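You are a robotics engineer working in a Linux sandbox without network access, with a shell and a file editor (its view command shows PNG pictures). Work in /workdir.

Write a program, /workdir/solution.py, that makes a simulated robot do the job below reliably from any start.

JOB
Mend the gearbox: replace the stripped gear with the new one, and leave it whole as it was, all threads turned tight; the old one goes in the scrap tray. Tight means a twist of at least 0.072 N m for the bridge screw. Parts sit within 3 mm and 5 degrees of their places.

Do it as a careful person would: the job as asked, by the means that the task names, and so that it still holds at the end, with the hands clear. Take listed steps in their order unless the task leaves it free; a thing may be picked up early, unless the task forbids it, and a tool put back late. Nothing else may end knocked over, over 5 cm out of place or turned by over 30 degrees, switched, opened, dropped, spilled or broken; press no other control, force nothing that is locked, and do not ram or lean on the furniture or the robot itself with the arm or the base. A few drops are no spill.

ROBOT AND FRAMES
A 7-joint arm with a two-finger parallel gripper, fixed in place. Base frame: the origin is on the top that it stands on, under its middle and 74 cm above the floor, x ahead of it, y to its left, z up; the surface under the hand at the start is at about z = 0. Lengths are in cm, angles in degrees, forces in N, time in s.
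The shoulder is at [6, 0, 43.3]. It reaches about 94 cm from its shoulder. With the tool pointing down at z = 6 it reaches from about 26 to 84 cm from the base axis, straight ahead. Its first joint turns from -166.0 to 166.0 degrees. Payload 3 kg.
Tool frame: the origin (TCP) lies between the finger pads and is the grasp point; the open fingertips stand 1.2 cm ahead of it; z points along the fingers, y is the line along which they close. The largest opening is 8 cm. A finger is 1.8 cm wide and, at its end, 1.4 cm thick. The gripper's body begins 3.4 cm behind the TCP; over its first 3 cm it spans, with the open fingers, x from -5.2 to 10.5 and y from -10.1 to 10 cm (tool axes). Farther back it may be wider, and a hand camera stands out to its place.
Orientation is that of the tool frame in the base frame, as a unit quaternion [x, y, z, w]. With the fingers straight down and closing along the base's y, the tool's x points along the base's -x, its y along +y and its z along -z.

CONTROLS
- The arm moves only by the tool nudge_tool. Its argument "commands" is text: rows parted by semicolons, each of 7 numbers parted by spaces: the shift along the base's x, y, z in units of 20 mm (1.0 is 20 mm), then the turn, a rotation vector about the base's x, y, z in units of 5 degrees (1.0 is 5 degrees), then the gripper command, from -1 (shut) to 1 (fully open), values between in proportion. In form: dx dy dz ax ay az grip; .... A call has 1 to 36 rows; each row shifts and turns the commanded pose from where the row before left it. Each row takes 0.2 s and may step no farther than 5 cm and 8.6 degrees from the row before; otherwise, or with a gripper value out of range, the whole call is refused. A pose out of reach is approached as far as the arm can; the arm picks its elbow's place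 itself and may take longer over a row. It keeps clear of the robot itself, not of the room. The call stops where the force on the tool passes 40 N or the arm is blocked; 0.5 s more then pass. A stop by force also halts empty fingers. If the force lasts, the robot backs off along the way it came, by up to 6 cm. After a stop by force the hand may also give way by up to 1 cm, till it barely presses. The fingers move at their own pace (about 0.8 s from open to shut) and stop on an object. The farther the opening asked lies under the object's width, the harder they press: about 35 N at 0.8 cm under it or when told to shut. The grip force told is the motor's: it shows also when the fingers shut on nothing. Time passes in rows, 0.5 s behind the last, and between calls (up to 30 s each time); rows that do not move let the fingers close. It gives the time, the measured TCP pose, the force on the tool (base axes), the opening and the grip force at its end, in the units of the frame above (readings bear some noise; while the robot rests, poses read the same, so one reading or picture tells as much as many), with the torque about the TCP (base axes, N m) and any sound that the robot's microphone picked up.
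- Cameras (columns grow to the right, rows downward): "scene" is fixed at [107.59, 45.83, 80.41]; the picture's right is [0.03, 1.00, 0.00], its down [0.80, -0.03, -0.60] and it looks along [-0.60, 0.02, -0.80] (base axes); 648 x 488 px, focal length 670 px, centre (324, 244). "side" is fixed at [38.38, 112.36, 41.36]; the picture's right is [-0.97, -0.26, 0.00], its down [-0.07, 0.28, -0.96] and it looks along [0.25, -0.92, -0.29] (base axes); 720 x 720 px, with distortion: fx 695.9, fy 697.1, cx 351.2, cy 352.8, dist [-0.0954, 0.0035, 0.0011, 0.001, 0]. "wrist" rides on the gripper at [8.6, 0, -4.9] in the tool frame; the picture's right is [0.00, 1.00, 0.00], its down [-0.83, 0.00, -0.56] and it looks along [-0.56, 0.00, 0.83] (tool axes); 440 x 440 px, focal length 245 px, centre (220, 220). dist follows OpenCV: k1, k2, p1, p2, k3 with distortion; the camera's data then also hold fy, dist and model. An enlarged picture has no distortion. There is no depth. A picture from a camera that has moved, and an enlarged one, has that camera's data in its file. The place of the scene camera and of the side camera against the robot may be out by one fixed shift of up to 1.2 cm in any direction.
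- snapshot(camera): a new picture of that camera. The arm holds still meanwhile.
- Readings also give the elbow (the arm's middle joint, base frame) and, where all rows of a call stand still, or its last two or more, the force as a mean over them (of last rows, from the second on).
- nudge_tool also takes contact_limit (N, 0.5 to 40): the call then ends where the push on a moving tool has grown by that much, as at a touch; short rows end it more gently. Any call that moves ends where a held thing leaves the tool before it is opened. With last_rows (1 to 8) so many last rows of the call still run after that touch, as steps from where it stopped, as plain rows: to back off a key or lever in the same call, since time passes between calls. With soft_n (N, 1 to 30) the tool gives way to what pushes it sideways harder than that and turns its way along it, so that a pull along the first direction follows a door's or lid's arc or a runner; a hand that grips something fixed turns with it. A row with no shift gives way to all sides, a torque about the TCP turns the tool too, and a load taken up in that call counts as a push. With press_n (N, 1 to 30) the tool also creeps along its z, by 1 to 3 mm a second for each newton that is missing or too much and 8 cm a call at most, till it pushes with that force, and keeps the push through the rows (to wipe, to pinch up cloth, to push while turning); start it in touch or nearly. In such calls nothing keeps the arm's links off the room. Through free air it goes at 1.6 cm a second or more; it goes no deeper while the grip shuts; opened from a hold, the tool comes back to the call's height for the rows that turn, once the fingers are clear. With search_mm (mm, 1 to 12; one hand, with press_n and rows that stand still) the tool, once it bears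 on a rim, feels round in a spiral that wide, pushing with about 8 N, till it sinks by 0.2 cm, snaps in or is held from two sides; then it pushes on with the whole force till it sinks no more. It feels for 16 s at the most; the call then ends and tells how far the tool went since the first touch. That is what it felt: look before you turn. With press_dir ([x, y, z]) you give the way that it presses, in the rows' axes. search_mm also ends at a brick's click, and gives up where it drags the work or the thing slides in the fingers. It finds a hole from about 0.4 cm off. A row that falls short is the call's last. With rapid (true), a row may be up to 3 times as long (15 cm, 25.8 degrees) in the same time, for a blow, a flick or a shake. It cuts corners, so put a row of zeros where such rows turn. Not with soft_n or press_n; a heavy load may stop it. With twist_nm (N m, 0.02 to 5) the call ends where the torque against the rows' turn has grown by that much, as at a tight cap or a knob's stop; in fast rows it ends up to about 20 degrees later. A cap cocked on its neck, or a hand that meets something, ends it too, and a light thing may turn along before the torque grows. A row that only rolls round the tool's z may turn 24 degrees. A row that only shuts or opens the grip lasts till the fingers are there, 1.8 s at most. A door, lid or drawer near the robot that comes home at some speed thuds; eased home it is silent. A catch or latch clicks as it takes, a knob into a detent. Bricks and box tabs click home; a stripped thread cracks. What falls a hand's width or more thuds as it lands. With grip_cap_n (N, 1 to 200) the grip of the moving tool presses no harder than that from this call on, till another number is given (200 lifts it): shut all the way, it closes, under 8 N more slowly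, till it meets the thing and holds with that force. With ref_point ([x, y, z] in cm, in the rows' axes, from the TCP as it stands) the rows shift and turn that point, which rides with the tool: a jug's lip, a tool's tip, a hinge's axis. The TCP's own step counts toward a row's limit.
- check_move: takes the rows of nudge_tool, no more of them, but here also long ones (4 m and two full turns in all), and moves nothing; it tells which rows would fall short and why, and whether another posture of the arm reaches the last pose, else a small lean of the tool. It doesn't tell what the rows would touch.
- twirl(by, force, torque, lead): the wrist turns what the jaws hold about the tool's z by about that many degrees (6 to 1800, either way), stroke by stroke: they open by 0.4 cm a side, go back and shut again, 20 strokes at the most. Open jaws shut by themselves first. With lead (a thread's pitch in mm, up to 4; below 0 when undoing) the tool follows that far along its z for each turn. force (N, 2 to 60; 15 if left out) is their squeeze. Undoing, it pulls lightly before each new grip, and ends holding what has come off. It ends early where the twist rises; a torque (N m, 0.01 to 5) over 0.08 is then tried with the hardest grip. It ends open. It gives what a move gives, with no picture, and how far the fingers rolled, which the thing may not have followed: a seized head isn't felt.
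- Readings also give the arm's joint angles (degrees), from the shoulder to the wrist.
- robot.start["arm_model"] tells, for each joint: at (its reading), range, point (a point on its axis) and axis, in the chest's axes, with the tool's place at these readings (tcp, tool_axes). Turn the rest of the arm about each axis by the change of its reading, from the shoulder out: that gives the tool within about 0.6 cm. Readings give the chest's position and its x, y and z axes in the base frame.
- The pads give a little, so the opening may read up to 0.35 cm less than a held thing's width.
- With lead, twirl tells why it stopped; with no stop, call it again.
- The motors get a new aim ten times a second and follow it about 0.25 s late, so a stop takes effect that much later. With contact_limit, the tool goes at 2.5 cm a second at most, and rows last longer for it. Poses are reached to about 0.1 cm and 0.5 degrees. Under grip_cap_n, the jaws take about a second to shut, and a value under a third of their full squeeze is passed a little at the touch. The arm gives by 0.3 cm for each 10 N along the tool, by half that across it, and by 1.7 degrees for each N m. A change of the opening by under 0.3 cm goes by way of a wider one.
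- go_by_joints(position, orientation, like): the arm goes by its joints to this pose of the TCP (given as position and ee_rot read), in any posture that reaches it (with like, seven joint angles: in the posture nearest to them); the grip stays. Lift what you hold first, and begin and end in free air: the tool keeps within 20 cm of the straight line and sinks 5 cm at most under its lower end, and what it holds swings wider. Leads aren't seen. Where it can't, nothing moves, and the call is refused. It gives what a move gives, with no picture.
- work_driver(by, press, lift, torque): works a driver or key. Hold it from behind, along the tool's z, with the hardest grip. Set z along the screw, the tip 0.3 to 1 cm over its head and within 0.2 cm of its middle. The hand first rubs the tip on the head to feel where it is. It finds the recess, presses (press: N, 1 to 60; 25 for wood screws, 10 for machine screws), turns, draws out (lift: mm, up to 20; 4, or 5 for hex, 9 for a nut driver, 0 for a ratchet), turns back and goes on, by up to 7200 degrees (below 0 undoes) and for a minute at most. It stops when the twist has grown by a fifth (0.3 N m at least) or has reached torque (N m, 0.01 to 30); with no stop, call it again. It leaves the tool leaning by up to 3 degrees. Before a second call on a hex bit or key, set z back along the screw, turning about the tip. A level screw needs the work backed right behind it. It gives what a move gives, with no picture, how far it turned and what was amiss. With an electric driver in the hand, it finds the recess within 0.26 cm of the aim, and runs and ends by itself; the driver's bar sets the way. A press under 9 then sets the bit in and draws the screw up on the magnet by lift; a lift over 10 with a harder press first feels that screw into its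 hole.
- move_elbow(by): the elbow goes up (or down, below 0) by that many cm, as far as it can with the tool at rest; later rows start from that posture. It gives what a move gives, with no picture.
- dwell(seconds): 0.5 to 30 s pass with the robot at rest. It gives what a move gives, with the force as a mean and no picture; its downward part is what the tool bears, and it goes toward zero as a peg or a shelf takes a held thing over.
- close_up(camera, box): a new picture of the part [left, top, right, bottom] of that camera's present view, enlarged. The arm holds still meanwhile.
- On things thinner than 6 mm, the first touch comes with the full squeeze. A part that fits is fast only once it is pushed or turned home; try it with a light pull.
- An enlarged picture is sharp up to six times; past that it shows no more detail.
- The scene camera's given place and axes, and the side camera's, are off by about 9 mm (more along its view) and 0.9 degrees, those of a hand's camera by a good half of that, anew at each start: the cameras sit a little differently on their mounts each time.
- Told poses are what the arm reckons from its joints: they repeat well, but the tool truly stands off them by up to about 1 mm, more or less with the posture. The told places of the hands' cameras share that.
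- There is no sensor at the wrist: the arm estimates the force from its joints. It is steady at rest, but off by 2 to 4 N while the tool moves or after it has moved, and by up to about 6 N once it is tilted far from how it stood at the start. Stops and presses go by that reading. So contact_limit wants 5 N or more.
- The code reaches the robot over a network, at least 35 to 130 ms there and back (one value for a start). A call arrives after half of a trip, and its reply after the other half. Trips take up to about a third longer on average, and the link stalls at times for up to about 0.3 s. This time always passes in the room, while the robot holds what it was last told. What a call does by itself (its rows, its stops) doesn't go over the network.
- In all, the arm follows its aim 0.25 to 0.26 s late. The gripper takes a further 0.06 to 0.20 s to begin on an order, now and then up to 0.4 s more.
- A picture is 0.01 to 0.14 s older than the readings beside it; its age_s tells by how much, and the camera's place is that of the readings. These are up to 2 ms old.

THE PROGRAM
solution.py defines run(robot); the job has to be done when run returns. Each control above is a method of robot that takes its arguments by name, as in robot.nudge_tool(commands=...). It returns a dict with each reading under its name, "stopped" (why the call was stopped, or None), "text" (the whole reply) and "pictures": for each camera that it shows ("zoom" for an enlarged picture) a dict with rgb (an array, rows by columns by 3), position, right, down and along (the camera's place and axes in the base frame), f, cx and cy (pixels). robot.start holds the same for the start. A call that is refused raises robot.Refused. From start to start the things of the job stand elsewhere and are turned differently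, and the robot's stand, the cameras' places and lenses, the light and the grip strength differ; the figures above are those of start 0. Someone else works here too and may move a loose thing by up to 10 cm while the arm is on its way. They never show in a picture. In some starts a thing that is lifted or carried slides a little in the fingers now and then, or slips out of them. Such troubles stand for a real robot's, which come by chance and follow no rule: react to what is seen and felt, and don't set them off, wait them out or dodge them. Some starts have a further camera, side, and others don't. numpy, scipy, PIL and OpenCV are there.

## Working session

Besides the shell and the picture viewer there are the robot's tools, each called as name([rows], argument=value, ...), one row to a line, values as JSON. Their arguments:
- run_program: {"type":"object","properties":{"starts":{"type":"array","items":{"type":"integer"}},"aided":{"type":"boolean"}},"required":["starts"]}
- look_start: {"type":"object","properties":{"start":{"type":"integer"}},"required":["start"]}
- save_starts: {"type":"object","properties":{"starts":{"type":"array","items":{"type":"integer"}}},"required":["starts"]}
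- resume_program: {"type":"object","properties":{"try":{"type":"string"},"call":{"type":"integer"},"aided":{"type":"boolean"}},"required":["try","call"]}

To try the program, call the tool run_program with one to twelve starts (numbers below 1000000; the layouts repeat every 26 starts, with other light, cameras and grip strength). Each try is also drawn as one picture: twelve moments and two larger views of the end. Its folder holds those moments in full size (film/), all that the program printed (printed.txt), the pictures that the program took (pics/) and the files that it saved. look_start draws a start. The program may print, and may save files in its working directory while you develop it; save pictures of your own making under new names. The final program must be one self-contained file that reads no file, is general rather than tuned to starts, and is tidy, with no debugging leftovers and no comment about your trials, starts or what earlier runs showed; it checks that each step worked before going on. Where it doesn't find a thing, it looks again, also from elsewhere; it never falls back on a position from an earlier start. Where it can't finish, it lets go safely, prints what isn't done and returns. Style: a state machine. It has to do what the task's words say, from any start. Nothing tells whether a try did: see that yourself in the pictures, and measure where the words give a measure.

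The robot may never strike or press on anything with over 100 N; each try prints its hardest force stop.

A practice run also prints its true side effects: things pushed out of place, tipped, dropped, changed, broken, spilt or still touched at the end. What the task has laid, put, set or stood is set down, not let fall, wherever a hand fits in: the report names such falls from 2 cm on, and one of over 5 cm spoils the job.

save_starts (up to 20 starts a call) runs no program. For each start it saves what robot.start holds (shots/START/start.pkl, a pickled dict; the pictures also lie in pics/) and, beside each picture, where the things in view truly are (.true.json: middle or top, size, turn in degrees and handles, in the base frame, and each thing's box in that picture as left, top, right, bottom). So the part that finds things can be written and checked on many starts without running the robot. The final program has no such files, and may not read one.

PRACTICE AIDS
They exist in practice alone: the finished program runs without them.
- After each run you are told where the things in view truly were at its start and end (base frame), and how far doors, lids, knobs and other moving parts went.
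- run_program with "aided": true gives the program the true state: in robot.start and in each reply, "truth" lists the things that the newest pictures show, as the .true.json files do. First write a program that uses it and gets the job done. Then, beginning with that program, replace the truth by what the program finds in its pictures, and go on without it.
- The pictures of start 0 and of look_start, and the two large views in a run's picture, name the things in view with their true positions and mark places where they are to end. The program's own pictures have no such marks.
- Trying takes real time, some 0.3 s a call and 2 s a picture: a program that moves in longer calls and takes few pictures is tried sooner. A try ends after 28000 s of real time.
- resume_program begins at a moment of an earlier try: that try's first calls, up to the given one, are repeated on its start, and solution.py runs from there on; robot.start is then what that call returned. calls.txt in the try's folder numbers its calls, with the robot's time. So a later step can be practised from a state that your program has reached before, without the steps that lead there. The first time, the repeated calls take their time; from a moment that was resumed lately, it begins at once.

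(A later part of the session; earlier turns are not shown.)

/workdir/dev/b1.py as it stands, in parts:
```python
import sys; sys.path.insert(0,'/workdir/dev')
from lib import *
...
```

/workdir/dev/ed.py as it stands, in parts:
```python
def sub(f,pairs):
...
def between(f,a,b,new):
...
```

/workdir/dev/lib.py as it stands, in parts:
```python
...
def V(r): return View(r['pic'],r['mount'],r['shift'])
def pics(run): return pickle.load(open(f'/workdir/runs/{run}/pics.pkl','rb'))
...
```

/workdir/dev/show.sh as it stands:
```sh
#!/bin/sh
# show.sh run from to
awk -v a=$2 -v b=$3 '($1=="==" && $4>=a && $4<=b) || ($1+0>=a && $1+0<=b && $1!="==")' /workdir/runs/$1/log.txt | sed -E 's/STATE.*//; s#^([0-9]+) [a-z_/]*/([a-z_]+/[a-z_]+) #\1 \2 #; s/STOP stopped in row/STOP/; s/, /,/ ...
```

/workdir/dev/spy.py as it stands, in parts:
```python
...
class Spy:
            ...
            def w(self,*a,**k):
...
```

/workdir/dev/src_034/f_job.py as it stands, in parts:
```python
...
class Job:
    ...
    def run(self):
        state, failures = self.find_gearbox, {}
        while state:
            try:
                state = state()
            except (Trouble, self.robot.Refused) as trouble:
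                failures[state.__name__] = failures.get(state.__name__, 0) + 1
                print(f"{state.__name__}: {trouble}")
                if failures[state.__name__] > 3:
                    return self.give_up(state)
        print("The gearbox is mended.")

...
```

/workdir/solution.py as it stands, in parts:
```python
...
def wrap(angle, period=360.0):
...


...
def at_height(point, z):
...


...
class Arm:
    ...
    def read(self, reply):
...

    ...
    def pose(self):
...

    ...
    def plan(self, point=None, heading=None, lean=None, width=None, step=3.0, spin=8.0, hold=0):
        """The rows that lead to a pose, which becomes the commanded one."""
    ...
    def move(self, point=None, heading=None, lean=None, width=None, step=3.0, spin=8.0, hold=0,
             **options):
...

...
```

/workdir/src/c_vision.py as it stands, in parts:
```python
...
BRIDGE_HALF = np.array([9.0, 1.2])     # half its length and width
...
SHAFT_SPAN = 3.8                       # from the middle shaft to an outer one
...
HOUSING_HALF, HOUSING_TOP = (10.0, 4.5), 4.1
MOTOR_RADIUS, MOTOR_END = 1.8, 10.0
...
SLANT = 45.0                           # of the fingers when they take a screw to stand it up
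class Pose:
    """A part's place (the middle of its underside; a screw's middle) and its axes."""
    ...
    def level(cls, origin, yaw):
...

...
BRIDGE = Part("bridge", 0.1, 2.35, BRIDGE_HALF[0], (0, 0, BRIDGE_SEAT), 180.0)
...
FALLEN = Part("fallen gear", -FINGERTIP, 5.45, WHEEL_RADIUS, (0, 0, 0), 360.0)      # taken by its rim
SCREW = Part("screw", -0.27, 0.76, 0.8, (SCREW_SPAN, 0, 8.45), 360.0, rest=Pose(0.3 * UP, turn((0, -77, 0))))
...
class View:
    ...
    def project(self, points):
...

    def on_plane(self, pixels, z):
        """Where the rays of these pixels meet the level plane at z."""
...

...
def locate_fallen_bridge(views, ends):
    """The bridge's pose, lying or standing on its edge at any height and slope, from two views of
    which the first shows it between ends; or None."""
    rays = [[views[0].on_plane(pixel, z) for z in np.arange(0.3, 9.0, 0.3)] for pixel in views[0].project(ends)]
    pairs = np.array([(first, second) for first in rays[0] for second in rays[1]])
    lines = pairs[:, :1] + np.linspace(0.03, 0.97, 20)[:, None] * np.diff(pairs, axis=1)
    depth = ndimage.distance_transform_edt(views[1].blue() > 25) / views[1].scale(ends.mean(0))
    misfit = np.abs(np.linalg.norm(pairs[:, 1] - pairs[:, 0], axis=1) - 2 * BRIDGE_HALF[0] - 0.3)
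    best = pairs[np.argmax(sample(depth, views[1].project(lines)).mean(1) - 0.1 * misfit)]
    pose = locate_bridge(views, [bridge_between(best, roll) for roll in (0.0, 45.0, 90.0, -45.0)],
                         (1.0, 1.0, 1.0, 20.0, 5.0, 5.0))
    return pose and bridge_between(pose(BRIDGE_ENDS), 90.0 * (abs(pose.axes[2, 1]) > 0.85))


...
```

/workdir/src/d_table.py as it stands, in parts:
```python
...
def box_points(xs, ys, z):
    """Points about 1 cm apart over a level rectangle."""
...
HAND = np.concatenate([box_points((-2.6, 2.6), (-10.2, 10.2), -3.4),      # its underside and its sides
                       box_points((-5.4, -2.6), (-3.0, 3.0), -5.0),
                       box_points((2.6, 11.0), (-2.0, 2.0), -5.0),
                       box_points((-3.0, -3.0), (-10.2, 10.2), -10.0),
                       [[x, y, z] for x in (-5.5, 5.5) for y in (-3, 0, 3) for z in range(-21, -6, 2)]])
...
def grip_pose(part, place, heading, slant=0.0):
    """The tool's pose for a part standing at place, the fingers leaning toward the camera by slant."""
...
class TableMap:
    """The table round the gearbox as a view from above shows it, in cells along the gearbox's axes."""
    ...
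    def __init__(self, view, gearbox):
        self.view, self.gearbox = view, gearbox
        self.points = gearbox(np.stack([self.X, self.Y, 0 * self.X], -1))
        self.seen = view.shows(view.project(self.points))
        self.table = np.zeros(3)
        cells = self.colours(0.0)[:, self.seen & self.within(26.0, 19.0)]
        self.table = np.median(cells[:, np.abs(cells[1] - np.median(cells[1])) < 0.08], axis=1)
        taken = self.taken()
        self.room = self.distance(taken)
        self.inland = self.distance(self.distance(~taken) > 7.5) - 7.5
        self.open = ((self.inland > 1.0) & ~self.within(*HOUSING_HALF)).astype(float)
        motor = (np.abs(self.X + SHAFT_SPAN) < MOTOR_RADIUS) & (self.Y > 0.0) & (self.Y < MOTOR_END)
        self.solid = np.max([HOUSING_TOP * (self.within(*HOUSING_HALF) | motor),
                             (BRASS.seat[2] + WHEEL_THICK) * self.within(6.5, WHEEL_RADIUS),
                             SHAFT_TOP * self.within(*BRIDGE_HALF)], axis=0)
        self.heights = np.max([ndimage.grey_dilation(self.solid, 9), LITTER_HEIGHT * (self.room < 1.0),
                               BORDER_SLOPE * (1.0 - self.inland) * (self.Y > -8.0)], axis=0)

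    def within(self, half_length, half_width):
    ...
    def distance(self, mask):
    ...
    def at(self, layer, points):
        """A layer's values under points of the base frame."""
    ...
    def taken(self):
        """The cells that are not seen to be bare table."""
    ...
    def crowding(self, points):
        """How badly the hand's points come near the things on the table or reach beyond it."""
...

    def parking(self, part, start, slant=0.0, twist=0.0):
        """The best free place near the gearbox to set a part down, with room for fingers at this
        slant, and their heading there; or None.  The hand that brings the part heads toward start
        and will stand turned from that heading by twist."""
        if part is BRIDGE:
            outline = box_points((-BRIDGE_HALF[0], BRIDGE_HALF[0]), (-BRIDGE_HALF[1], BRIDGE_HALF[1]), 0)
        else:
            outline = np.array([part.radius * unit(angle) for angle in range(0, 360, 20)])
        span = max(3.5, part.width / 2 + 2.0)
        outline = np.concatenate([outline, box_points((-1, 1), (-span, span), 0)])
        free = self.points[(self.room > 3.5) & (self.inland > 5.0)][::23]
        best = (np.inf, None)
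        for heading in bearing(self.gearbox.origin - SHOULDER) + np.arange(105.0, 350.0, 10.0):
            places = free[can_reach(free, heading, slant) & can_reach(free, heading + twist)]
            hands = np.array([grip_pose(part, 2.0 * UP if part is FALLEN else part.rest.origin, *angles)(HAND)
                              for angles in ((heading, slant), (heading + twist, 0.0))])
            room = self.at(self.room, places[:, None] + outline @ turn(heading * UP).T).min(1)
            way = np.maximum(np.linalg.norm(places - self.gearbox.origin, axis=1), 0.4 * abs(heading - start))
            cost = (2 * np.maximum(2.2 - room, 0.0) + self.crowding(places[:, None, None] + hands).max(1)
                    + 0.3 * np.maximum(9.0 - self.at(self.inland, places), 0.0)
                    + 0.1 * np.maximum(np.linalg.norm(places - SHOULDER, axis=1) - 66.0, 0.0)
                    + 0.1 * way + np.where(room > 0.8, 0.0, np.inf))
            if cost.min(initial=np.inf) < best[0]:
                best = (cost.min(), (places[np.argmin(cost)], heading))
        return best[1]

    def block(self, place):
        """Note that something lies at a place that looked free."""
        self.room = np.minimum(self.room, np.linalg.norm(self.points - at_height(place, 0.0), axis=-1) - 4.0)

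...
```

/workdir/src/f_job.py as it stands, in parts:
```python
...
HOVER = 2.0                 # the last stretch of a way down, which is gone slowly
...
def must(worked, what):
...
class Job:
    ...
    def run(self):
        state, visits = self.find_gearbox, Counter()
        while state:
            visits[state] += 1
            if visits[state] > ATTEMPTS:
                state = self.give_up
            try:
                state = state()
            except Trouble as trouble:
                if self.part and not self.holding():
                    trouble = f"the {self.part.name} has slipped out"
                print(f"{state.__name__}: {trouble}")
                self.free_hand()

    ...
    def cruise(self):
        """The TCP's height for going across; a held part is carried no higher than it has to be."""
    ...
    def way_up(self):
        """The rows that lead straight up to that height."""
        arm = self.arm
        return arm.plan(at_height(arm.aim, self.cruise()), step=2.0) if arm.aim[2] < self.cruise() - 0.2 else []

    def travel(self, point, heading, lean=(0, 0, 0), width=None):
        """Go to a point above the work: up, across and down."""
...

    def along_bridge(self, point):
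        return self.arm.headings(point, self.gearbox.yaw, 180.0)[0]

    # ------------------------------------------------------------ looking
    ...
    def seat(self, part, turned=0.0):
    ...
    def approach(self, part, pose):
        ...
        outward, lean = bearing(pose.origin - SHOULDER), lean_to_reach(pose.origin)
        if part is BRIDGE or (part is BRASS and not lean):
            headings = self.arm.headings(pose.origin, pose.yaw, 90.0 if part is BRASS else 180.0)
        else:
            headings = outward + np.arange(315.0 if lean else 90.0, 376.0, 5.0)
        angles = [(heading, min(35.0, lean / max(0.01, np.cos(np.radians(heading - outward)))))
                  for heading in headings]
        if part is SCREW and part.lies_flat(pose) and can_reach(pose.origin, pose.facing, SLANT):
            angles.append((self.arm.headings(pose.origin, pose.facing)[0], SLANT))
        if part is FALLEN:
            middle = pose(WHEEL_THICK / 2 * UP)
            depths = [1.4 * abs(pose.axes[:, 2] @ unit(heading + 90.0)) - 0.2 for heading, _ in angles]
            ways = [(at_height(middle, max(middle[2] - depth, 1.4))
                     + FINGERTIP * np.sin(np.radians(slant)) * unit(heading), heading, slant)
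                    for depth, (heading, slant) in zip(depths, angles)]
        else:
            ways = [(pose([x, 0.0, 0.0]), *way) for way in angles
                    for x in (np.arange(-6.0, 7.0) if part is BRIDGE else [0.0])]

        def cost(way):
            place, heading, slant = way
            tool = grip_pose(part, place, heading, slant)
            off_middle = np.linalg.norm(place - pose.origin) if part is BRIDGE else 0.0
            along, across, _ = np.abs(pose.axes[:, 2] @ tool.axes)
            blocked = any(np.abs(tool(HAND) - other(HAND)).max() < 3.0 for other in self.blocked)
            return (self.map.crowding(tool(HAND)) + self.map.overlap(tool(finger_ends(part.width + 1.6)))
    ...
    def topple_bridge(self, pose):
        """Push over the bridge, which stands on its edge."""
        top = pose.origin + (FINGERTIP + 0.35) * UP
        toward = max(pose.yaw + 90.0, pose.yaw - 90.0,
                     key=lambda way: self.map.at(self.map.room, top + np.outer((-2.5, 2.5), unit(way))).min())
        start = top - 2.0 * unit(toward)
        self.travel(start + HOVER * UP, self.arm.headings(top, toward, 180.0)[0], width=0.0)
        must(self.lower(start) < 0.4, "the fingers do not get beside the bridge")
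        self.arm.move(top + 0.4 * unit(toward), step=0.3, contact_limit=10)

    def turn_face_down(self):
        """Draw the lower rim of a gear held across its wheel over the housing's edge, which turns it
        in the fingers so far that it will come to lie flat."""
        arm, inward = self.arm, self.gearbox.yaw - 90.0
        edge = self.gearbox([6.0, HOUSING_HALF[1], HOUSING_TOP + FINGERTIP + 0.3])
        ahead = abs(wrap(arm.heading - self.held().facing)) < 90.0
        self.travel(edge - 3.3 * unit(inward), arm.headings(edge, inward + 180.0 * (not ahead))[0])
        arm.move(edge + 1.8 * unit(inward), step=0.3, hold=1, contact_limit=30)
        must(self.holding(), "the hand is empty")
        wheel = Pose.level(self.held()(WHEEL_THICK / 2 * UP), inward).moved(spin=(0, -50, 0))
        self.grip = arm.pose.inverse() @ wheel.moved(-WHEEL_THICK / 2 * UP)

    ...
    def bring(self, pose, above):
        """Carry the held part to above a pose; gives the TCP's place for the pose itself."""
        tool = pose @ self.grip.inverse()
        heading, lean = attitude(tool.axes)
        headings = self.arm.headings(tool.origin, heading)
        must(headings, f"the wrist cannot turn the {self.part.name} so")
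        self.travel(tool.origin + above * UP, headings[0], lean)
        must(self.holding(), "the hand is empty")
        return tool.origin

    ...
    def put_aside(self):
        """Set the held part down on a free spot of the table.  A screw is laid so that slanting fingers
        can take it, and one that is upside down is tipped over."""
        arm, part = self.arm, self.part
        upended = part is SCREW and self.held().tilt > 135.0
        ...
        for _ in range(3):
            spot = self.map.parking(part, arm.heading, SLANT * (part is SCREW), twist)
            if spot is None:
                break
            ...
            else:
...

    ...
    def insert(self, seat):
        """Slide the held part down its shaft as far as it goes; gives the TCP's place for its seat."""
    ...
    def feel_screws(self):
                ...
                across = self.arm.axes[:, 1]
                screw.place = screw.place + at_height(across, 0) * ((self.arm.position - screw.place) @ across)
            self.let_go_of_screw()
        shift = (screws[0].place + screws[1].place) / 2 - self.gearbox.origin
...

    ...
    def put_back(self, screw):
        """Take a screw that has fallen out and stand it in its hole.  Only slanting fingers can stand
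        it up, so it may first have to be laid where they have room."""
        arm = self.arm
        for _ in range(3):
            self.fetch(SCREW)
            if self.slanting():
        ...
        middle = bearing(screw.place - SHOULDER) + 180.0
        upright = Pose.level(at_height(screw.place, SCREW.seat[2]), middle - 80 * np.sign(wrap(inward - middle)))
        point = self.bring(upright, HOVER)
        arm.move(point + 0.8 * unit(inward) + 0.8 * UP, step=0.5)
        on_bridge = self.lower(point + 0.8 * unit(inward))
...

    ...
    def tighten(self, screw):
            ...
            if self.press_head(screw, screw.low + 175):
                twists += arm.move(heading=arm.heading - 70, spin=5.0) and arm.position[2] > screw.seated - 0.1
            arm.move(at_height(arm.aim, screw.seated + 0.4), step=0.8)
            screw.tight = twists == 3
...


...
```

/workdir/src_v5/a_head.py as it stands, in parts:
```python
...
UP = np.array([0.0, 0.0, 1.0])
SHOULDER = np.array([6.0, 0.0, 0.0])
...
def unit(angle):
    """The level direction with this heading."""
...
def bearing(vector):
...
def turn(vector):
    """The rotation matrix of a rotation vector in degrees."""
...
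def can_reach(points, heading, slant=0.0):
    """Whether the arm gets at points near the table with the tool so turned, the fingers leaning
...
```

```bash
cd /workdir; python3 - <<'E'
import sys; sys.path.insert(0,'/workdir/dev')
from ed import *
sub('src/d_table.py',[("""        self.inland = self.distance(self.distance(~taken) > 7.5) - 7.5
        self.open = ((self.inland > 1.0) & ~self.within(*HOUSING_HALF)).astype(float)
        motor = (np.abs(self.X + SHAFT_SPAN) < MOTOR_RADIUS) & (self.Y > 0.0) & (self.Y < MOTOR_END)
        self.solid = np.max([HOUSING_TOP * (self.within(*HOUSING_HALF) | motor),
""","""        motor = (np.abs(self.X + SHAFT_SPAN) < MOTOR_RADIUS) & (self.Y > 0.0) & (self.Y < MOTOR_END)
        housing = self.within(*HOUSING_HALF)
        self.inland = self.distance(self.distance(~taken | housing | motor) > 7.5) - 7.5
        self.open = ((self.inland > 1.0) & ~housing).astype(float)
        self.solid = np.max([HOUSING_TOP * (housing | motor),
""")])
between('src/d_table.py','    def parking(','    def block(','''    def parking(self, part, start, offset=0.0, slant=0.0, twist=0.0):
        """The best free place near the gearbox to set a part down, with room for fingers at this
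        slant, and their heading there; or None.  The hand that brings the part heads toward start,
        holds it by offset ahead of the fingers and will stand turned from that heading by twist."""
        if part is BRIDGE:
            outline = box_points((-BRIDGE_HALF[0], BRIDGE_HALF[0]), (-BRIDGE_HALF[1], BRIDGE_HALF[1]), 0)
        else:
            outline = np.array([part.radius * unit(angle) for angle in range(0, 360, 20)])
        span = max(3.5, part.width / 2 + 2.0)
        outline = np.concatenate([outline, box_points((-1, 1), (-span, span), 0)])
        free = self.points[(self.room > 3.5) & (self.inland > 5.0)][::23]
        rest = 2.0 * UP if part is FALLEN else part.rest.origin
        best = (np.inf, None)
        for heading in bearing(self.gearbox.origin - SHOULDER) + np.arange(105.0, 350.0, 10.0):
            aside = -offset * unit(heading + twist)
            places = free[can_reach(free, heading, slant) & can_reach(free + aside, heading + twist)]
            hands = np.array([grip_pose(part, rest, heading, slant)(HAND),
                              grip_pose(part, rest + aside, heading + twist)(HAND)])
            room = self.at(self.room, places[:, None] + outline @ turn(heading * UP).T).min(1)
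            way = np.maximum(np.linalg.norm(places - self.gearbox.origin, axis=1), 0.4 * abs(heading - start))
            cost = (2 * np.maximum(2.2 - room, 0.0) + self.crowding(places[:, None, None] + hands).max(1)
                    + 0.3 * np.maximum(9.0 - self.at(self.inland, places), 0.0)
                    + 0.1 * np.maximum(np.linalg.norm(places - SHOULDER, axis=1) - 66.0, 0.0)
                    + 0.1 * way + np.where(room > 0.8, 0.0, np.inf))
            if cost.min(initial=np.inf) < best[0]:
                best = (cost.min(), (places[np.argmin(cost)], heading))
        return best[1]

''')
sub('src/f_job.py',[("self.map.parking(part, arm.heading, SLANT * (part is SCREW), twist)","self.map.parking(part, arm.heading, self.grip.origin[0], SLANT * (part is SCREW), twist)"),
("np.arange(-6.0, 7.0) if part is BRIDGE","np.arange(-7.0, 8.0) if part is BRIDGE")])
E
python3 dev/b1.py | head -10; cat > dev/t9.py <<'E'
import sys,glob,time; sys.path.insert(0,'/workdir/dev')
from lib import *
out=[]
for d in sorted(glob.glob('/workdir/runs/06[89]_*')):
    run=d.split('/')[-1]; P=pics(run); w=[]
    for k,r in list(P.items()):
        if r['who'].endswith('survey/overlook/look') and k<200:
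            m=TableMap(V(r),Pose(*r['gearbox'])); t=m.taken(); near=m.within(14,10)
            w.append((round(m.distance(~t)[near].max(),1),round(m.inland[m.within(10,4.5)].min(),1)))
    print(run,'thick',max(a for a,b in w),'inland min',min(b for a,b in w))
E
python3 dev/t9.py
```

```text
075_start139 [[-8.8, 5.6, 5.5], [8.0, 9.2, 0.3]] 17 true [-0.5  7.5  2.9] 17
-8.0 [-8.   5.8]   h147 crowd 0.0 over 1.1 tipz 5.0  h327 crowd 0.0 over 1.1 tipz 5.0
-6.0 [-6.1  6.2]   h147 crowd 0.0 over 6.8 tipz 4.4  h327 crowd 0.0 over 6.8 tipz 4.4
-4.0 [-4.2  6.6]   h147 crowd 13.5 over 8.4 tipz 3.8  h327 crowd 13.5 over 8.4 tipz 3.8
-2.0 [-2.4  7. ]   h147 crowd 30.2 over 12.7 tipz 3.3  h327 crowd 30.2 over 12.7 tipz 3.3
0.0 [-0.5  7.4]   h147 crowd 49.3 over 9.7 tipz 2.7  h327 crowd 49.3 over 9.7 tipz 2.7
2.0 [1.4 7.8]   h147 crowd 69.8 over 8.0 tipz 2.1  h327 crowd 69.8 over 8.0 tipz 2.1
4.0 [3.2 8.2]   h147 crowd 93.4 over 6.7 tipz 1.5  h327 crowd 93.4 over 6.7 tipz 1.5
6.0 [5.1 8.6]   h147 crowd 110.5 over 0.6 tipz 0.9  h327 crowd 110.5 over 0.6 tipz 0.9
8.0 [7. 9.]   h147 crowd 88.4 over 0.0 tipz 0.4  h327 crowd 88.4 over 0.0 tipz 0.4
068_start224 thick 6.5 inland min 15.5
068_start225 thick 6.4 inland min 11.5
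068_start226 thick 6.2 inland min 11.5
068_start227 thick 6.2 inland min 11.9
068_start228 thick 6.5 inland min 11.6
068_start229 thick 6.4 inland min 12.8
068_start230 thick 6.5 inland min 15.0
068_start231 thick 6.5 inland min 11.6
068_start232 thick 6.6 inland min 15.3
068_start233 thick 6.5 inland min 15.0
068_start234 thick 6.6 inland min 20.5
068_start235 thick 6.1 inland min 18.3
069_start240 thick 6.8 inland min 14.7
069_start241 thick 6.5 inland min 14.5
069_start242 thick 6.5 inland min 14.3
069_start243 thick 6.5 inland min 17.0
069_start244 thick 6.5 inland min 12.5
069_start245 thick 7.2 inland min 19.6
069_start246 thick 6.0 inland min 19.5
069_start247 thick 6.3 inland min 12.5
069_start248 thick 6.6 inland min 18.9
069_start249 thick 6.5 inland min 8.3
069_start250 thick 6.8 inland min 15.2
069_start251 thick 6.0 inland min 11.5
```

```bash
cd /workdir; n=$(grep -m1 "^== fit_new" runs/049_start219/log.txt | awk '{print $4}'); dev/show.sh 049_start219 $n $((n+26)) 200
```

```text
133 overlook/look close_up
== fit_new_gear call 133 t 370.1 
134 overlook/look close_up
135 sightings/look close_up
136 travel/swing t374 p[-16.64,-7.38,26.03] h23 e60 j-8,44 o7.99 F[0,0,2]
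137 inspect/travel t376 p[-16.7,-7.41,13.99] h23 e53 j-8,58 o7.99 F[1,1,1]
138 inspect/look close_up
139 pick/travel t379 p[-18.46,-11.91,6.69] h23 e40 j-5,81 o3.06 F[-1,0,0] |new [-22.2,-16.4,1.6] y-175 t0
140 pick/lower t382 p[-18.48,-11.89,3.73] h23 e36 j-4,89 o3.06 F[-1,1,1]
141 pick/grasp t385 p[-18.48,-11.89,3.72] h23 e36 j-4,89 o0.0 F[-1,1,1]
142 pick/grasp t386 p[-18.48,-11.88,3.72] h23 e36 j-4,89 o3.1 F[-1,1,1]
143 free_hand t389 p[-18.55,-11.88,12.88] h23 e46 j-5,70 o3.89 F[-2,0,1]
== fit_new_gear call 143 t 388.7 
144 survey/overlook t391 p[-18.42,-11.88,33.92] h23 e57 j-8,50 o8.01 F[0,1,0]
145 overlook/swing t394 p[2.05,10.15,36.06] h34 e75 j-5,-0 o8.01 F[1,1,1]
146 overlook/look close_up
147 sightings/look close_up
148 sightings/look close_up
149 travel/swing t400 p[-19.55,-10.95,25.93] h22 e56 j-9,54 o8.01 F[0,-1,-1]
150 inspect/travel t401 p[-19.57,-10.95,14.06] h22 e48 j-8,67 o8.01 F[1,0,0]
151 inspect/look close_up
152 pick/travel t404 p[-21.88,-15.69,12.33] h22 e36 j-2,88 o3.12 F[2,1,1] REACH
153 free_hand t406 p[-21.9,-15.64,13.05] h22 e39 j-2,84 o3.94 F[1,0,2]
== fit_new_gear call 153 t 406.1 
154 survey/overlook t408 p[-21.92,-15.69,34.03] h22 e54 j-3,57 o7.92 F[0,0,0]
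155 overlook/swing t412 p[2.06,10.21,36.0] h33 e75 j-4,-0 o7.92 F[1,0,0]
156 overlook/look close_up
157 sightings/look close_up
158 sightings/look close_up
159 sightings/look close_up
```

```bash
cd /workdir; dev/show.sh 049_start219 160 172 200; cat runs/049_start219/printed.txt; ls runs/049_start219 | head; tail -5 runs/049_start219/log.txt | cut -c1-200
```

```text
160 travel/swing t420 p[-19.6,-11.16,26.0] h22 e55 j-9,54 o7.92 F[0,0,1]
161 inspect/travel t421 p[-19.51,-11.25,13.94] h22 e48 j-8,68 o7.92 F[0,2,0]
162 travel/settle t422 p[-19.63,-11.2,14.06] h22 e48 j-8,68 o7.92 F[0,1,1]
163 inspect/look close_up
164 pick/travel t425 p[-21.94,-15.63,12.27] h22 e35 j-4,90 o3.12 F[1,0,0] REACH
165 free_hand t427 p[-22.0,-15.66,13.16] h22 e38 j-4,84 o3.94 F[2,2,1]
== fit_new_gear call 165 t 426.9 
166 survey/overlook t429 p[-21.95,-15.7,34.02] h22 e53 j-7,58 o7.92 F[1,0,0]
167 overlook/swing t432 p[2.05,10.22,36.02] h34 e75 j-4,-0 o7.92 F[1,1,1]
168 overlook/look close_up
169 sightings/look close_up
170 sightings/look close_up
171 sightings/look close_up
172 travel/swing t440 p[-19.61,-11.14,26.01] h22 e55 j-8,54 o7.92 F[-1,1,1]
fit_new_gear: the fingers have missed the new gear
fit_new_gear: the way is blocked
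fit_new_gear: the way is blocked
fit_new_gear: the way is blocked
fit_new_gear: the way is blocked
fit_new_gear: the way is blocked
Not done: fitting the new gear, fitting the brass gear, fitting the bridge, tightening the screws
t 482.2 calls 196
calls.txt
film
film.png
log.txt
pics
pics.pkl
printed.txt
solution.py
192 lay_flat/find/sightings/inspect/travel/swing t476 p[-19.81, -10.91, 25.98] h22 e55 j-9,54 o8.01 F[0, 0, 0]
193 lay_flat/find/sightings/inspect/travel t477 p[-19.8, -11.01, 14.0] h22 e48 j-8,67 o8.01 F[0, 0, 1]
194 fit_new_gear/fetch/lay_flat/find/sightings/inspect/look close_up
195 fit_new_gear/fetch/pick_loose/pick/travel t480 p[-21.88, -15.7, 12.29] h22 e35 j-3,90 o3.08 F[1, -2, 1] REACH
196 free_hand t482 p[-21.9, -15.69, 12.99] h22 e38 j-3,85 o3.87 F[2, 0, 0]
```

```bash
cd /workdir; python3 - <<'E'
import sys; sys.path.insert(0,'/workdir/dev')
from ed import *
sub('src/c_vision.py',[("""    rays = [[views[0].on_plane(pixel, z) for z in np.arange(0.3, 9.0, 0.3)] for pixel in views[0].project(ends)]
""","""    heights = np.arange(0.3, 9.0, 0.3)
    rays = [[views[0].on_plane(pixel, z) for z in heights] for pixel in views[0].project(ends)]
""")])
sub('src/f_job.py',[
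("""            except Trouble as trouble:
""","""            except (Trouble, self.robot.Refused) as trouble:
"""),
("""        arm = self.arm
        return arm.plan(at_height(arm.aim, self.cruise()), step=2.0) if arm.aim[2] < self.cruise() - 0.2 else []
""","""        arm, height = self.arm, self.cruise()
        return arm.plan(at_height(arm.aim, height), step=2.0) if arm.aim[2] < height - 0.2 else []
"""),
("""    def along_bridge(self, point):
        return self.arm.headings(point, self.gearbox.yaw, 180.0)[0]
""","""    def heading_at(self, point, heading, period=360.0):
        \"\"\"The equivalent of a heading that suits the wrist best at a point.\"\"\"
        headings = self.arm.headings(point, heading, period)
        must(headings, "the wrist does not turn so far")
        return headings[0]

    def along_bridge(self, point):
        return self.heading_at(point, self.gearbox.yaw, 180.0)
"""),
("angles.append((self.arm.headings(pose.origin, pose.facing)[0], SLANT))","angles.append((self.heading_at(pose.origin, pose.facing), SLANT))"),
("self.arm.headings(top, toward, 180.0)[0]","self.heading_at(top, toward, 180.0)"),
("arm.headings(edge, inward + 180.0 * (not ahead))[0]","self.heading_at(edge, inward + 180.0 * (not ahead))"),
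("""        headings = self.arm.headings(tool.origin, heading)
        must(headings, f"the wrist cannot turn the {self.part.name} so")
        self.travel(tool.origin + above * UP, headings[0], lean)
""","""        self.travel(tool.origin + above * UP, self.heading_at(tool.origin, heading), lean)
"""),
("""                screw.place = screw.place + at_height(across, 0) * ((self.arm.position - screw.place) @ across)
""","""                off = (self.arm.position - screw.place) @ across
                screw.place = screw.place + off * at_height(across, 0.0)
"""),
("""        upright = Pose.level(at_height(screw.place, SCREW.seat[2]), middle - 80 * np.sign(wrap(inward - middle)))
        point = self.bring(upright, HOVER)
""","""        yaw = middle - 80 * np.sign(wrap(inward - middle))
        point = self.bring(Pose.level(at_height(screw.place, SCREW.seat[2]), yaw), HOVER)
"""),
("""                twists += arm.move(heading=arm.heading - 70, spin=5.0) and arm.position[2] > screw.seated - 0.1
""","""                turned = arm.move(heading=arm.heading - 70, spin=5.0)
                twists += turned and arm.position[2] > screw.seated - 0.1
"""),
("""        \"\"\"Take a screw that has fallen out and stand it in its hole.  Only slanting fingers can stand
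        it up, so it may first have to be laid where they have room.\"\"\"
        arm = self.arm
        for _ in range(3):
""","""        \"\"\"Take a screw that has fallen out and stand it in its hole, which is felt for from the bridge's
        top.  Only slanting fingers can stand it up, so it may first have to be laid where they have room.\"\"\"
        arm = self.arm
        for _ in range(4):
"""),
])
E
./build.sh; awk 'length>110{print FILENAME": "FNR": "length}' solution.py; python3 -m pyflakes solution.py 2>&1 | head; python3 - <<'E'
import re
s=open('/workdir/solution.py').read()
for n in set(re.findall(r'def (\w+)',s))|set(re.findall(r'\b([A-Z][A-Z_]{2,})\b',s)):
    if len(re.findall(r'\b'+n+r'\b',s))<2: print('unused',n)
E
./build.sh dev; cat >> solution.py <<'E'
import os
_n=int(os.getcwd().split('start')[-1].split('_')[0])
INJECT={('remove_bridge','fit_bridge','remove_brass_gear','fit_brass_gear','fit_new_gear','scrap_old_gear')[_n%6]:(0.1,0.95)}
E
```

```text
1430 solution.py
python3.13: No module named pyflakes
unused MORPH_CLOSE
unused __call__
unused CC_STAT_AREA
unused __matmul__
1518 solution.py
```

run_program(starts=[252,253,254,255,256,257,258,259,260,261,262,263], aided=true)

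```text
start 252: the program ran to its end; ended at 393 s after 149 calls; force stops 1, the hardest at 40 N; side effects: none; picture: runs/076_start252/film.png
truly, at the start (base frame, cm): steel pinion middle [60.0, 44.7, 5.8], turned 135.0 degrees; new gear middle [68.5, 46.8, 1.6], turned 55.0 degrees; brass gear middle [54.6, 50.1, 6.3], turned 135.0 degrees; bridge plate middle [57.3, 47.4, 7.7], turned 135.0 degrees; bridge screw middle [62.9, 41.8, 7.6], turned 135.0 degrees; bridge screw middle [51.7, 53.0, 7.6], turned 135.0 degrees; stripped gear middle [57.1, 47.2, 5.8], turned 135.0 degrees; scrap top [74.2, 29.8, 0.4], turned 166.0 degrees; leaflet middle [36.2, 26.6, 13.3], turned 117.0 degrees; cross screwdriver middle [45.8, 59.0, 1.5], turned -123.0 degrees
truly, at the end (base frame, cm): steel pinion middle [60.0, 44.7, 5.8], turned 135.0 degrees; new gear middle [68.5, 46.8, 1.6], turned 55.0 degrees; brass gear middle [54.6, 50.1, 6.3], turned 135.0 degrees; bridge plate middle [59.8, 36.9, 3.4], turned 137.0 degrees; bridge screw middle [67.5, 34.1, 0.4], turned 156.0 degrees; bridge screw middle [59.1, 24.5, 0.4], turned -177.0 degrees; stripped gear middle [57.1, 47.2, 5.8], turned 135.0 degrees; scrap top [74.2, 29.8, 0.4], turned 166.0 degrees; scrap tray middle [74.2, 29.8, 1.4], turned 166.0 degrees; leaflet middle [36.2, 26.6, 13.3], turned 117.0 degrees; cross screwdriver middle [45.8, 59.0, 1.5], turned -123.0 degrees
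INJECT bridge 5 of 13 call 89
remove_bridge: the bridge has slipped out
remove_bridge: the fingers do not get beside the bridge
remove_bridge: the fingers do not get beside the bridge
remove_bridge: the fingers do not get beside the bridge
remove_bridge: the fingers do not get beside the bridge
remove_bridge: the fingers do not get beside the bridge
Not done: scrapping the stripped gear, fitting the new gear, fitting the bridge, tightening the screws
t 393.2 calls 149

start 253: the program ran to its end; ended at 793 s after 315 calls; force stops 0; side effects: none; picture: runs/076_start253/film.png
truly, at the start (base frame, cm): steel pinion middle [52.9, 30.5, 5.8], turned 135.0 degrees; new gear middle [73.6, 28.1, 1.6], turned -46.0 degrees; brass gear middle [47.5, 35.9, 6.3], turned 135.0 degrees; bridge plate middle [50.2, 33.2, 7.7], turned 135.0 degrees; bridge screw middle [55.8, 27.6, 7.6], turned 135.0 degrees; bridge screw middle [44.6, 38.8, 7.6], turned 135.0 degrees; stripped gear middle [50.0, 33.1, 5.8], turned 135.0 degrees; scrap top [63.8, 16.0, 0.4], turned 134.0 degrees; leaflet middle [36.0, 9.0, 13.3], turned 149.0 degrees; cross screwdriver middle [37.9, 52.3, 1.5], turned -132.0 degrees
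truly, at the end (base frame, cm): steel pinion middle [52.9, 30.5, 5.8], turned 135.0 degrees; new gear middle [50.2, 33.2, 5.8], turned -74.0 degrees; brass gear middle [47.5, 35.9, 6.3], turned 134.0 degrees; bridge plate middle [50.2, 33.3, 7.7], turned 135.0 degrees; bridge screw middle [55.8, 27.6, 7.6], turned 106.0 degrees; bridge screw middle [44.6, 38.8, 7.6], turned -178.0 degrees; stripped gear middle [63.9, 15.9, 2.0], turned 105.0 degrees; scrap top [63.8, 16.0, 0.4], turned 134.0 degrees; leaflet middle [36.0, 9.0, 13.3], turned 149.0 degrees; scrap tray middle [63.8, 16.0, 1.4], turned 134.0 degrees; cross screwdriver middle [37.9, 52.3, 1.5], turned -132.0 degrees
INJECT bridge 6 of 12 call 172
fit_bridge: the bridge has slipped out
The gearbox is mended.
t 792.3 calls 315

start 254: the program ran to its end; ended at 781 s after 297 calls; force stops 0; side effects: none; picture: runs/076_start254/film.png
truly, at the start (base frame, cm): steel pinion middle [56.4, 27.0, 5.8], turned 135.0 degrees; new gear middle [62.1, 31.9, 1.6], turned -142.0 degrees; brass gear middle [51.1, 32.4, 6.3], turned 135.0 degrees; bridge plate middle [53.7, 29.7, 7.7], turned 135.0 degrees; bridge screw middle [59.3, 24.1, 7.6], turned 135.0 degrees; bridge screw middle [48.2, 35.3, 7.6], turned 135.0 degrees; stripped gear middle [53.6, 29.5, 5.8], turned 135.0 degrees; scrap top [66.8, 12.1, 0.4], turned 120.0 degrees; leaflet middle [39.0, 7.3, 13.3], turned 142.0 degrees; cross screwdriver middle [42.3, 46.1, 1.5], turned -132.0 degrees
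truly, at the end (base frame, cm): steel pinion middle [56.4, 27.0, 5.8], turned 135.0 degrees; new gear middle [53.7, 29.7, 5.8], turned -17.0 degrees; brass gear middle [51.1, 32.4, 6.3], turned 134.0 degrees; bridge plate middle [53.8, 29.7, 7.7], turned 135.0 degrees; bridge screw middle [59.3, 24.1, 7.6], turned 87.0 degrees; bridge screw middle [48.2, 35.3, 7.6], turned -176.0 degrees; stripped gear middle [66.9, 11.8, 2.0], turned 136.0 degrees; scrap top [66.8, 12.1, 0.4], turned 120.0 degrees; leaflet middle [39.0, 7.3, 13.3], turned 142.0 degrees; cross screwdriver middle [42.3, 46.1, 1.5], turned -132.0 degrees; scrap tray middle [66.8, 12.1, 1.4], turned 120.0 degrees
INJECT brass 8 of 13 call 101
remove_brass_gear: the brass gear has slipped out
The gearbox is mended.
t 780.5 calls 297

start 255: the program ran to its end; ended at 864 s after 334 calls; force stops 1, the hardest at 40 N; side effects: none; picture: runs/076_start255/film.png
truly, at the start (base frame, cm): steel pinion middle [60.0, 30.5, 5.8], turned 135.0 degrees; new gear middle [78.1, 14.1, 1.6], turned 3.0 degrees; brass gear middle [54.6, 35.9, 6.3], turned 135.0 degrees; bridge plate middle [57.3, 33.2, 7.7], turned 135.0 degrees; bridge screw middle [62.9, 27.6, 7.6], turned 135.0 degrees; bridge screw middle [51.7, 38.8, 7.6], turned 135.0 degrees; stripped gear middle [57.1, 33.1, 5.8], turned 135.0 degrees; scrap top [77.9, 31.5, 0.4], turned 49.0 degrees; leaflet middle [39.1, 10.4, 13.3], turned 126.0 degrees; label roll middle [63.6, -28.3, 13.5], turned 135.0 degrees; label printer power switch middle [45.9, -39.9, 16.9], turned to 0.0 degrees (shut 0.0, open 90.0)
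truly, at the end (base frame, cm): steel pinion middle [60.0, 30.5, 5.8], turned 135.0 degrees; new gear middle [57.3, 33.2, 5.8], turned 162.0 degrees; brass gear middle [54.6, 35.9, 6.3], turned -168.0 degrees; bridge plate middle [57.3, 33.2, 7.7], turned 135.0 degrees; bridge screw middle [62.9, 27.6, 7.6], turned 174.0 degrees; bridge screw middle [51.7, 38.8, 7.6], turned 178.0 degrees; stripped gear middle [76.7, 30.5, 2.0], turned -161.0 degrees; scrap top [77.8, 31.5, 0.4], turned 49.0 degrees; leaflet middle [39.1, 10.4, 13.3], turned 126.0 degrees; cross screwdriver middle [44.7, 51.3, 1.5], turned -119.0 degrees
truly, parts that move: label printer power switch turns from 0 (shut) to 90 (open) degrees: 0 at the start, 0 to 0 on the way, 0 at the end
INJECT brass 5 of 29 call 161
fit_brass_gear: the brass gear has slipped out
The gearbox is mended.
t 863.2 calls 334

start 256: the program ran to its end; ended at 824 s after 317 calls; force stops 0; side effects: none; picture: runs/076_start256/film.png
truly, at the start (base frame, cm): steel pinion middle [67.0, 37.6, 5.8], turned 135.0 degrees; new gear middle [77.8, 38.1, 1.6], turned -162.0 degrees; brass gear middle [61.7, 43.0, 6.3], turned 135.0 degrees; bridge plate middle [64.3, 40.3, 7.7], turned 135.0 degrees; bridge screw middle [69.9, 34.7, 7.6], turned 135.0 degrees; bridge screw middle [58.8, 45.9, 7.6], turned 135.0 degrees; stripped gear middle [64.2, 40.1, 5.8], turned 135.0 degrees; scrap top [78.5, 19.1, 0.4], turned 111.0 degrees; leaflet middle [43.6, 18.1, 13.3], turned 129.0 degrees; cross screwdriver middle [49.6, 54.1, 1.5], turned -148.0 degrees
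truly, at the end (base frame, cm): steel pinion middle [67.0, 37.6, 5.8], turned 135.0 degrees; new gear middle [64.4, 40.3, 5.8], turned 79.0 degrees; brass gear middle [61.6, 43.0, 6.3], turned -129.0 degrees; bridge plate middle [64.4, 40.3, 7.7], turned 135.0 degrees; bridge screw middle [69.9, 34.7, 7.6], turned 99.0 degrees; bridge screw middle [58.8, 45.9, 7.6], turned -174.0 degrees; stripped gear middle [77.5, 18.3, 2.0], turned 174.0 degrees; scrap top [78.5, 19.1, 0.4], turned 111.0 degrees; leaflet middle [43.6, 18.1, 13.3], turned 129.0 degrees; cross screwdriver middle [49.6, 54.1, 1.5], turned -148.0 degrees; scrap tray middle [78.5, 19.1, 1.4], turned 111.0 degrees
INJECT new 13 of 15 call 140
fit_new_gear: the new gear has slipped out
The gearbox is mended.
t 823.7 calls 317

start 257: the program ran to its end; ended at 875 s after 352 calls; force stops 0; side effects: none; picture: runs/076_start257/film.png
truly, at the start (base frame, cm): steel pinion middle [60.0, 30.5, 5.8], turned 135.0 degrees; new gear middle [75.8, 31.4, 1.6], turned -172.0 degrees; brass gear middle [54.6, 35.9, 6.3], turned 135.0 degrees; bridge plate middle [57.3, 33.2, 7.7], turned 135.0 degrees; bridge screw middle [62.9, 27.6, 7.6], turned 135.0 degrees; bridge screw middle [51.7, 38.8, 7.6], turned 135.0 degrees; stripped gear middle [57.1, 33.1, 5.8], turned 135.0 degrees; scrap top [74.6, 11.3, 0.4], turned 135.0 degrees; leaflet middle [41.4, 9.4, 13.3], turned 153.0 degrees; cross screwdriver middle [43.7, 49.5, 1.5], turned -138.0 degrees
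truly, at the end (base frame, cm): steel pinion middle [60.0, 30.5, 5.8], turned 135.0 degrees; new gear middle [57.3, 33.2, 5.8], turned 135.0 degrees; brass gear middle [54.6, 35.9, 6.3], turned 134.0 degrees; bridge plate middle [57.3, 33.3, 7.7], turned 135.0 degrees; bridge screw middle [62.9, 27.6, 7.6], turned 100.0 degrees; bridge screw middle [51.7, 38.8, 7.6], turned 178.0 degrees; stripped gear middle [75.1, 11.3, 2.0], turned -83.0 degrees; scrap top [74.6, 11.3, 0.4], turned 135.0 degrees; leaflet middle [41.4, 9.4, 13.3], turned 153.0 degrees; cross screwdriver middle [43.7, 49.5, 1.5], turned -138.0 degrees
INJECT stripped 10 of 23 call 127
scrap_old_gear: the stripped gear has slipped out
scrap_old_gear: the fingers have missed the stripped gear
The gearbox is mended.
t 875.2 calls 352

start 258: the program ran to its end; ended at 707 s after 322 calls; force stops 5, the hardest at 47 N; side effects: none; picture: runs/076_start258/film.png
truly, at the start (base frame, cm): steel pinion middle [60.0, 44.7, 5.8], turned 135.0 degrees; new gear middle [79.9, 35.3, 1.6], turned 33.0 degrees; brass gear middle [54.6, 50.1, 6.3], turned 135.0 degrees; bridge plate middle [57.3, 47.4, 7.7], turned 135.0 degrees; bridge screw middle [62.9, 41.8, 7.6], turned 135.0 degrees; bridge screw middle [51.7, 53.0, 7.6], turned 135.0 degrees; stripped gear middle [57.1, 47.2, 5.8], turned 135.0 degrees; scrap top [67.7, 26.0, 0.4], turned 41.0 degrees; leaflet middle [40.7, 22.4, 13.3], turned 138.0 degrees
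truly, at the end (base frame, cm): steel pinion middle [60.0, 44.7, 5.8], turned 135.0 degrees; new gear middle [57.3, 47.4, 5.8], turned -16.0 degrees; brass gear middle [54.6, 50.1, 6.3], turned 135.0 degrees; bridge plate middle [53.1, 41.6, 3.1], turned 169.0 degrees; bridge screw middle [58.7, 36.9, 0.3], turned -30.0 degrees; bridge screw middle [35.0, 52.7, 0.3], turned 140.0 degrees; stripped gear middle [67.5, 25.6, 2.0], turned 98.0 degrees; scrap top [67.7, 26.0, 0.4], turned 41.0 degrees; cross screwdriver middle [53.2, 68.1, 1.5], turned -120.0 degrees; leaflet middle [40.7, 22.4, 13.3], turned 138.0 degrees; scrap tray middle [67.7, 26.0, 1.4], turned 41.0 degrees
INJECT bridge 4 of 12 call 82
remove_bridge: the bridge has slipped out
tighten_screws: the hand does not get where it should
tighten_screws: the hand does not get where it should
tighten_screws: the fingers do not get round the screw
tighten_screws: the fingers do not get round the screw
tighten_screws: the hand does not get where it should
tighten_screws: the fingers have missed the screw
Not done: tightening the screws
t 706.9 calls 322

start 259: the program ran to its end; ended at 1131 s after 470 calls; force stops 0; side effects: none; picture: runs/076_start259/film.png
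truly, at the start (base frame, cm): steel pinion middle [60.0, 30.5, 5.8], turned 135.0 degrees; new gear middle [68.9, 32.3, 1.6], turned -97.0 degrees; brass gear middle [54.6, 35.9, 6.3], turned 135.0 degrees; bridge plate middle [57.3, 33.2, 7.7], turned 135.0 degrees; bridge screw middle [62.9, 27.6, 7.6], turned 135.0 degrees; bridge screw middle [51.7, 38.8, 7.6], turned 135.0 degrees; stripped gear middle [57.1, 33.1, 5.8], turned 135.0 degrees; scrap top [73.0, 15.4, 0.4], turned 88.0 degrees; leaflet middle [35.1, 14.2, 13.3], turned 133.0 degrees; cross screwdriver middle [43.3, 50.7, 1.5], turned -155.0 degrees
truly, at the end (base frame, cm): steel pinion middle [60.0, 30.5, 5.8], turned 135.0 degrees; new gear middle [57.3, 33.2, 5.8], turned 163.0 degrees; brass gear middle [54.6, 35.9, 6.3], turned 136.0 degrees; bridge plate middle [57.3, 33.3, 7.7], turned 135.0 degrees; bridge screw middle [51.7, 38.8, 7.6], turned -85.0 degrees; bridge screw middle [62.9, 27.6, 7.6], turned 176.0 degrees; stripped gear middle [73.1, 14.8, 2.0], turned 167.0 degrees; scrap top [73.0, 15.4, 0.4], turned 88.0 degrees; leaflet middle [33.2, 12.5, 13.3], turned 137.0 degrees; cross screwdriver middle [43.3, 50.7, 1.5], turned -155.0 degrees; scrap tray middle [73.0, 15.4, 1.4], turned 88.0 degrees
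INJECT bridge 4 of 12 call 170
fit_bridge: the bridge has slipped out
tighten_screws: the fingers have missed the screw
tighten_screws: the fingers have missed the screw
The gearbox is mended.
t 1130.3 calls 470

start 260: the program ran to its end; ended at 812 s after 302 calls; force stops 0; side effects: none; picture: runs/076_start260/film.png
truly, at the start (base frame, cm): steel pinion middle [60.0, 44.7, 5.8], turned 135.0 degrees; new gear middle [73.4, 45.5, 1.6], turned 70.0 degrees; brass gear middle [54.6, 50.1, 6.3], turned 135.0 degrees; bridge plate middle [57.3, 47.4, 7.7], turned 135.0 degrees; bridge screw middle [62.9, 41.8, 7.6], turned 135.0 degrees; bridge screw middle [51.7, 53.0, 7.6], turned 135.0 degrees; stripped gear middle [57.1, 47.2, 5.8], turned 135.0 degrees; scrap top [63.3, 29.6, 0.4], turned 76.0 degrees
truly, at the end (base frame, cm): steel pinion middle [60.0, 44.7, 5.8], turned 140.0 degrees; new gear middle [57.3, 47.4, 5.8], turned -46.0 degrees; brass gear middle [54.6, 50.1, 6.3], turned 134.0 degrees; bridge plate middle [57.3, 47.4, 7.7], turned 135.0 degrees; bridge screw middle [62.9, 41.8, 7.6], turned 98.0 degrees; bridge screw middle [51.7, 53.0, 7.6], turned -179.0 degrees; stripped gear middle [63.3, 29.1, 2.0], turned 136.0 degrees; scrap top [63.3, 29.6, 0.4], turned 76.0 degrees; leaflet middle [36.4, 15.6, 13.3], turned 150.0 degrees; scrap tray middle [63.3, 29.6, 1.4], turned 76.0 degrees; cross screwdriver middle [43.1, 57.0, 1.5], turned -112.0 degrees
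INJECT brass 10 of 12 call 101
remove_brass_gear: the brass gear has slipped out
The gearbox is mended.
t 811.9 calls 302

start 261: the program ran to its end; ended at 813 s after 322 calls; force stops 0; side effects: none; picture: runs/076_start261/film.png
truly, at the start (base frame, cm): steel pinion middle [63.5, 34.1, 5.8], turned 135.0 degrees; new gear middle [82.6, 23.7, 1.6], turned 38.0 degrees; brass gear middle [58.1, 39.5, 6.3], turned 135.0 degrees; bridge plate middle [60.8, 36.8, 7.7], turned 135.0 degrees; bridge screw middle [66.4, 31.2, 7.6], turned 135.0 degrees; bridge screw middle [55.2, 42.4, 7.6], turned 135.0 degrees; stripped gear middle [60.7, 36.6, 5.8], turned 135.0 degrees; scrap top [62.1, 18.2, 0.4], turned -170.0 degrees
truly, at the end (base frame, cm): steel pinion middle [63.5, 34.1, 5.8], turned 135.0 degrees; new gear middle [60.8, 36.7, 5.8], turned -17.0 degrees; brass gear middle [58.1, 39.5, 6.3], turned -101.0 degrees; bridge plate middle [60.8, 36.8, 7.7], turned 135.0 degrees; bridge screw middle [66.4, 31.2, 7.6], turned 95.0 degrees; bridge screw middle [55.2, 42.4, 7.6], turned -178.0 degrees; stripped gear middle [62.1, 17.7, 2.0], turned 168.0 degrees; scrap top [62.1, 18.2, 0.4], turned -170.0 degrees; leaflet middle [39.8, 11.5, 13.3], turned 133.0 degrees; scrap tray middle [62.1, 18.2, 1.4], turned -170.0 degrees; cross screwdriver middle [48.9, 56.2, 1.5], turned -122.0 degrees
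INJECT brass 17 of 20 call 156
fit_brass_gear: the brass gear has slipped out
The gearbox is mended.
t 812.5 calls 322

start 262: the program ran to its end; ended at 715 s after 302 calls; force stops 0; side effects: none; picture: runs/076_start262/film.png
truly, at the start (base frame, cm): steel pinion middle [52.9, 37.6, 5.8], turned 135.0 degrees; new gear middle [74.2, 32.3, 1.6], turned -7.0 degrees; brass gear middle [47.5, 43.0, 6.3], turned 135.0 degrees; bridge plate middle [50.2, 40.3, 7.7], turned 135.0 degrees; bridge screw middle [55.8, 34.7, 7.6], turned 135.0 degrees; bridge screw middle [44.6, 45.9, 7.6], turned 135.0 degrees; stripped gear middle [50.0, 40.1, 5.8], turned 135.0 degrees; scrap top [64.4, 18.3, 0.4], turned 135.0 degrees; leaflet middle [33.5, 14.6, 13.3], turned 124.0 degrees; cross screwdriver middle [32.7, 50.7, 1.5], turned -107.0 degrees
truly, at the end (base frame, cm): steel pinion middle [52.9, 37.6, 5.8], turned 135.0 degrees; new gear middle [50.2, 40.3, 5.8], turned -73.0 degrees; brass gear middle [47.5, 43.0, 6.3], turned 51.0 degrees; bridge plate middle [52.1, 50.3, 0.3], turned 143.0 degrees; bridge screw middle [57.7, 41.7, 0.3], turned -157.0 degrees; bridge screw middle [45.0, 53.1, 0.3], turned -74.0 degrees; stripped gear middle [64.7, 18.3, 2.0], turned -15.0 degrees; scrap top [64.4, 18.3, 0.4], turned 135.0 degrees; cross screwdriver middle [32.7, 50.7, 1.5], turned -107.0 degrees; leaflet middle [33.5, 14.6, 13.3], turned 124.0 degrees; scrap tray middle [64.4, 18.3, 1.4], turned 135.0 degrees
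remove_bridge: a screw still holds the bridge
remove_bridge: the bridge has slipped out
remove_brass_gear: the brass gear has slipped out
INJECT new 12 of 15 call 175
fit_new_gear: the new gear has slipped out
fit_brass_gear: the fingers have missed the brass gear
fit_bridge: the fingers have missed the bridge
fit_bridge: the fingers have missed the bridge
fit_bridge: the fingers have missed the bridge
fit_bridge: the fingers have missed the bridge
fit_bridge: the bridge has slipped out
fit_bridge: the fingers have missed the bridge
Not done: fitting the bridge, tightening the screws
t 715.3 calls 302

start 263: the program ran to its end; ended at 826 s after 323 calls; force stops 1, the hardest at 40 N; side effects: none; picture: runs/076_start263/film.png
truly, at the start (base frame, cm): steel pinion middle [45.8, 37.6, 5.8], turned 135.0 degrees; new gear middle [66.1, 35.8, 1.6], turned -7.0 degrees; brass gear middle [40.4, 43.0, 6.3], turned 135.0 degrees; bridge plate middle [43.1, 40.3, 7.7], turned 135.0 degrees; bridge screw middle [48.7, 34.7, 7.6], turned 135.0 degrees; bridge screw middle [37.5, 45.9, 7.6], turned 135.0 degrees; stripped gear middle [43.0, 40.1, 5.8], turned 135.0 degrees; scrap top [56.1, 20.4, 0.4], turned -3.0 degrees; leaflet middle [24.6, 20.1, 13.3], turned 134.0 degrees; scrap tray middle [56.1, 20.4, 1.4], turned -3.0 degrees; label roll middle [49.5, -21.2, 13.5], turned 135.0 degrees
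truly, at the end (base frame, cm): steel pinion middle [45.8, 37.6, 5.8], turned 138.0 degrees; new gear middle [43.1, 40.3, 5.8], turned -75.0 degrees; brass gear middle [40.4, 43.0, 6.3], turned 135.0 degrees; bridge plate middle [43.2, 40.4, 7.7], turned 135.0 degrees; bridge screw middle [48.7, 34.7, 7.6], turned 99.0 degrees; bridge screw middle [37.5, 45.9, 7.6], turned 92.0 degrees; stripped gear middle [56.2, 20.6, 1.9], turned 71.0 degrees; scrap top [56.3, 20.5, 0.4], turned -3.0 degrees; leaflet middle [23.5, 18.3, 13.3], turned 130.0 degrees; cross screwdriver middle [31.3, 51.3, 1.5], turned -135.0 degrees; scrap tray middle [56.3, 20.5, 1.4], turned -3.0 degrees
INJECT stripped 3 of 10 call 123
scrap_old_gear: the stripped gear has slipped out
The gearbox is mended.
t 825.5 calls 323
```

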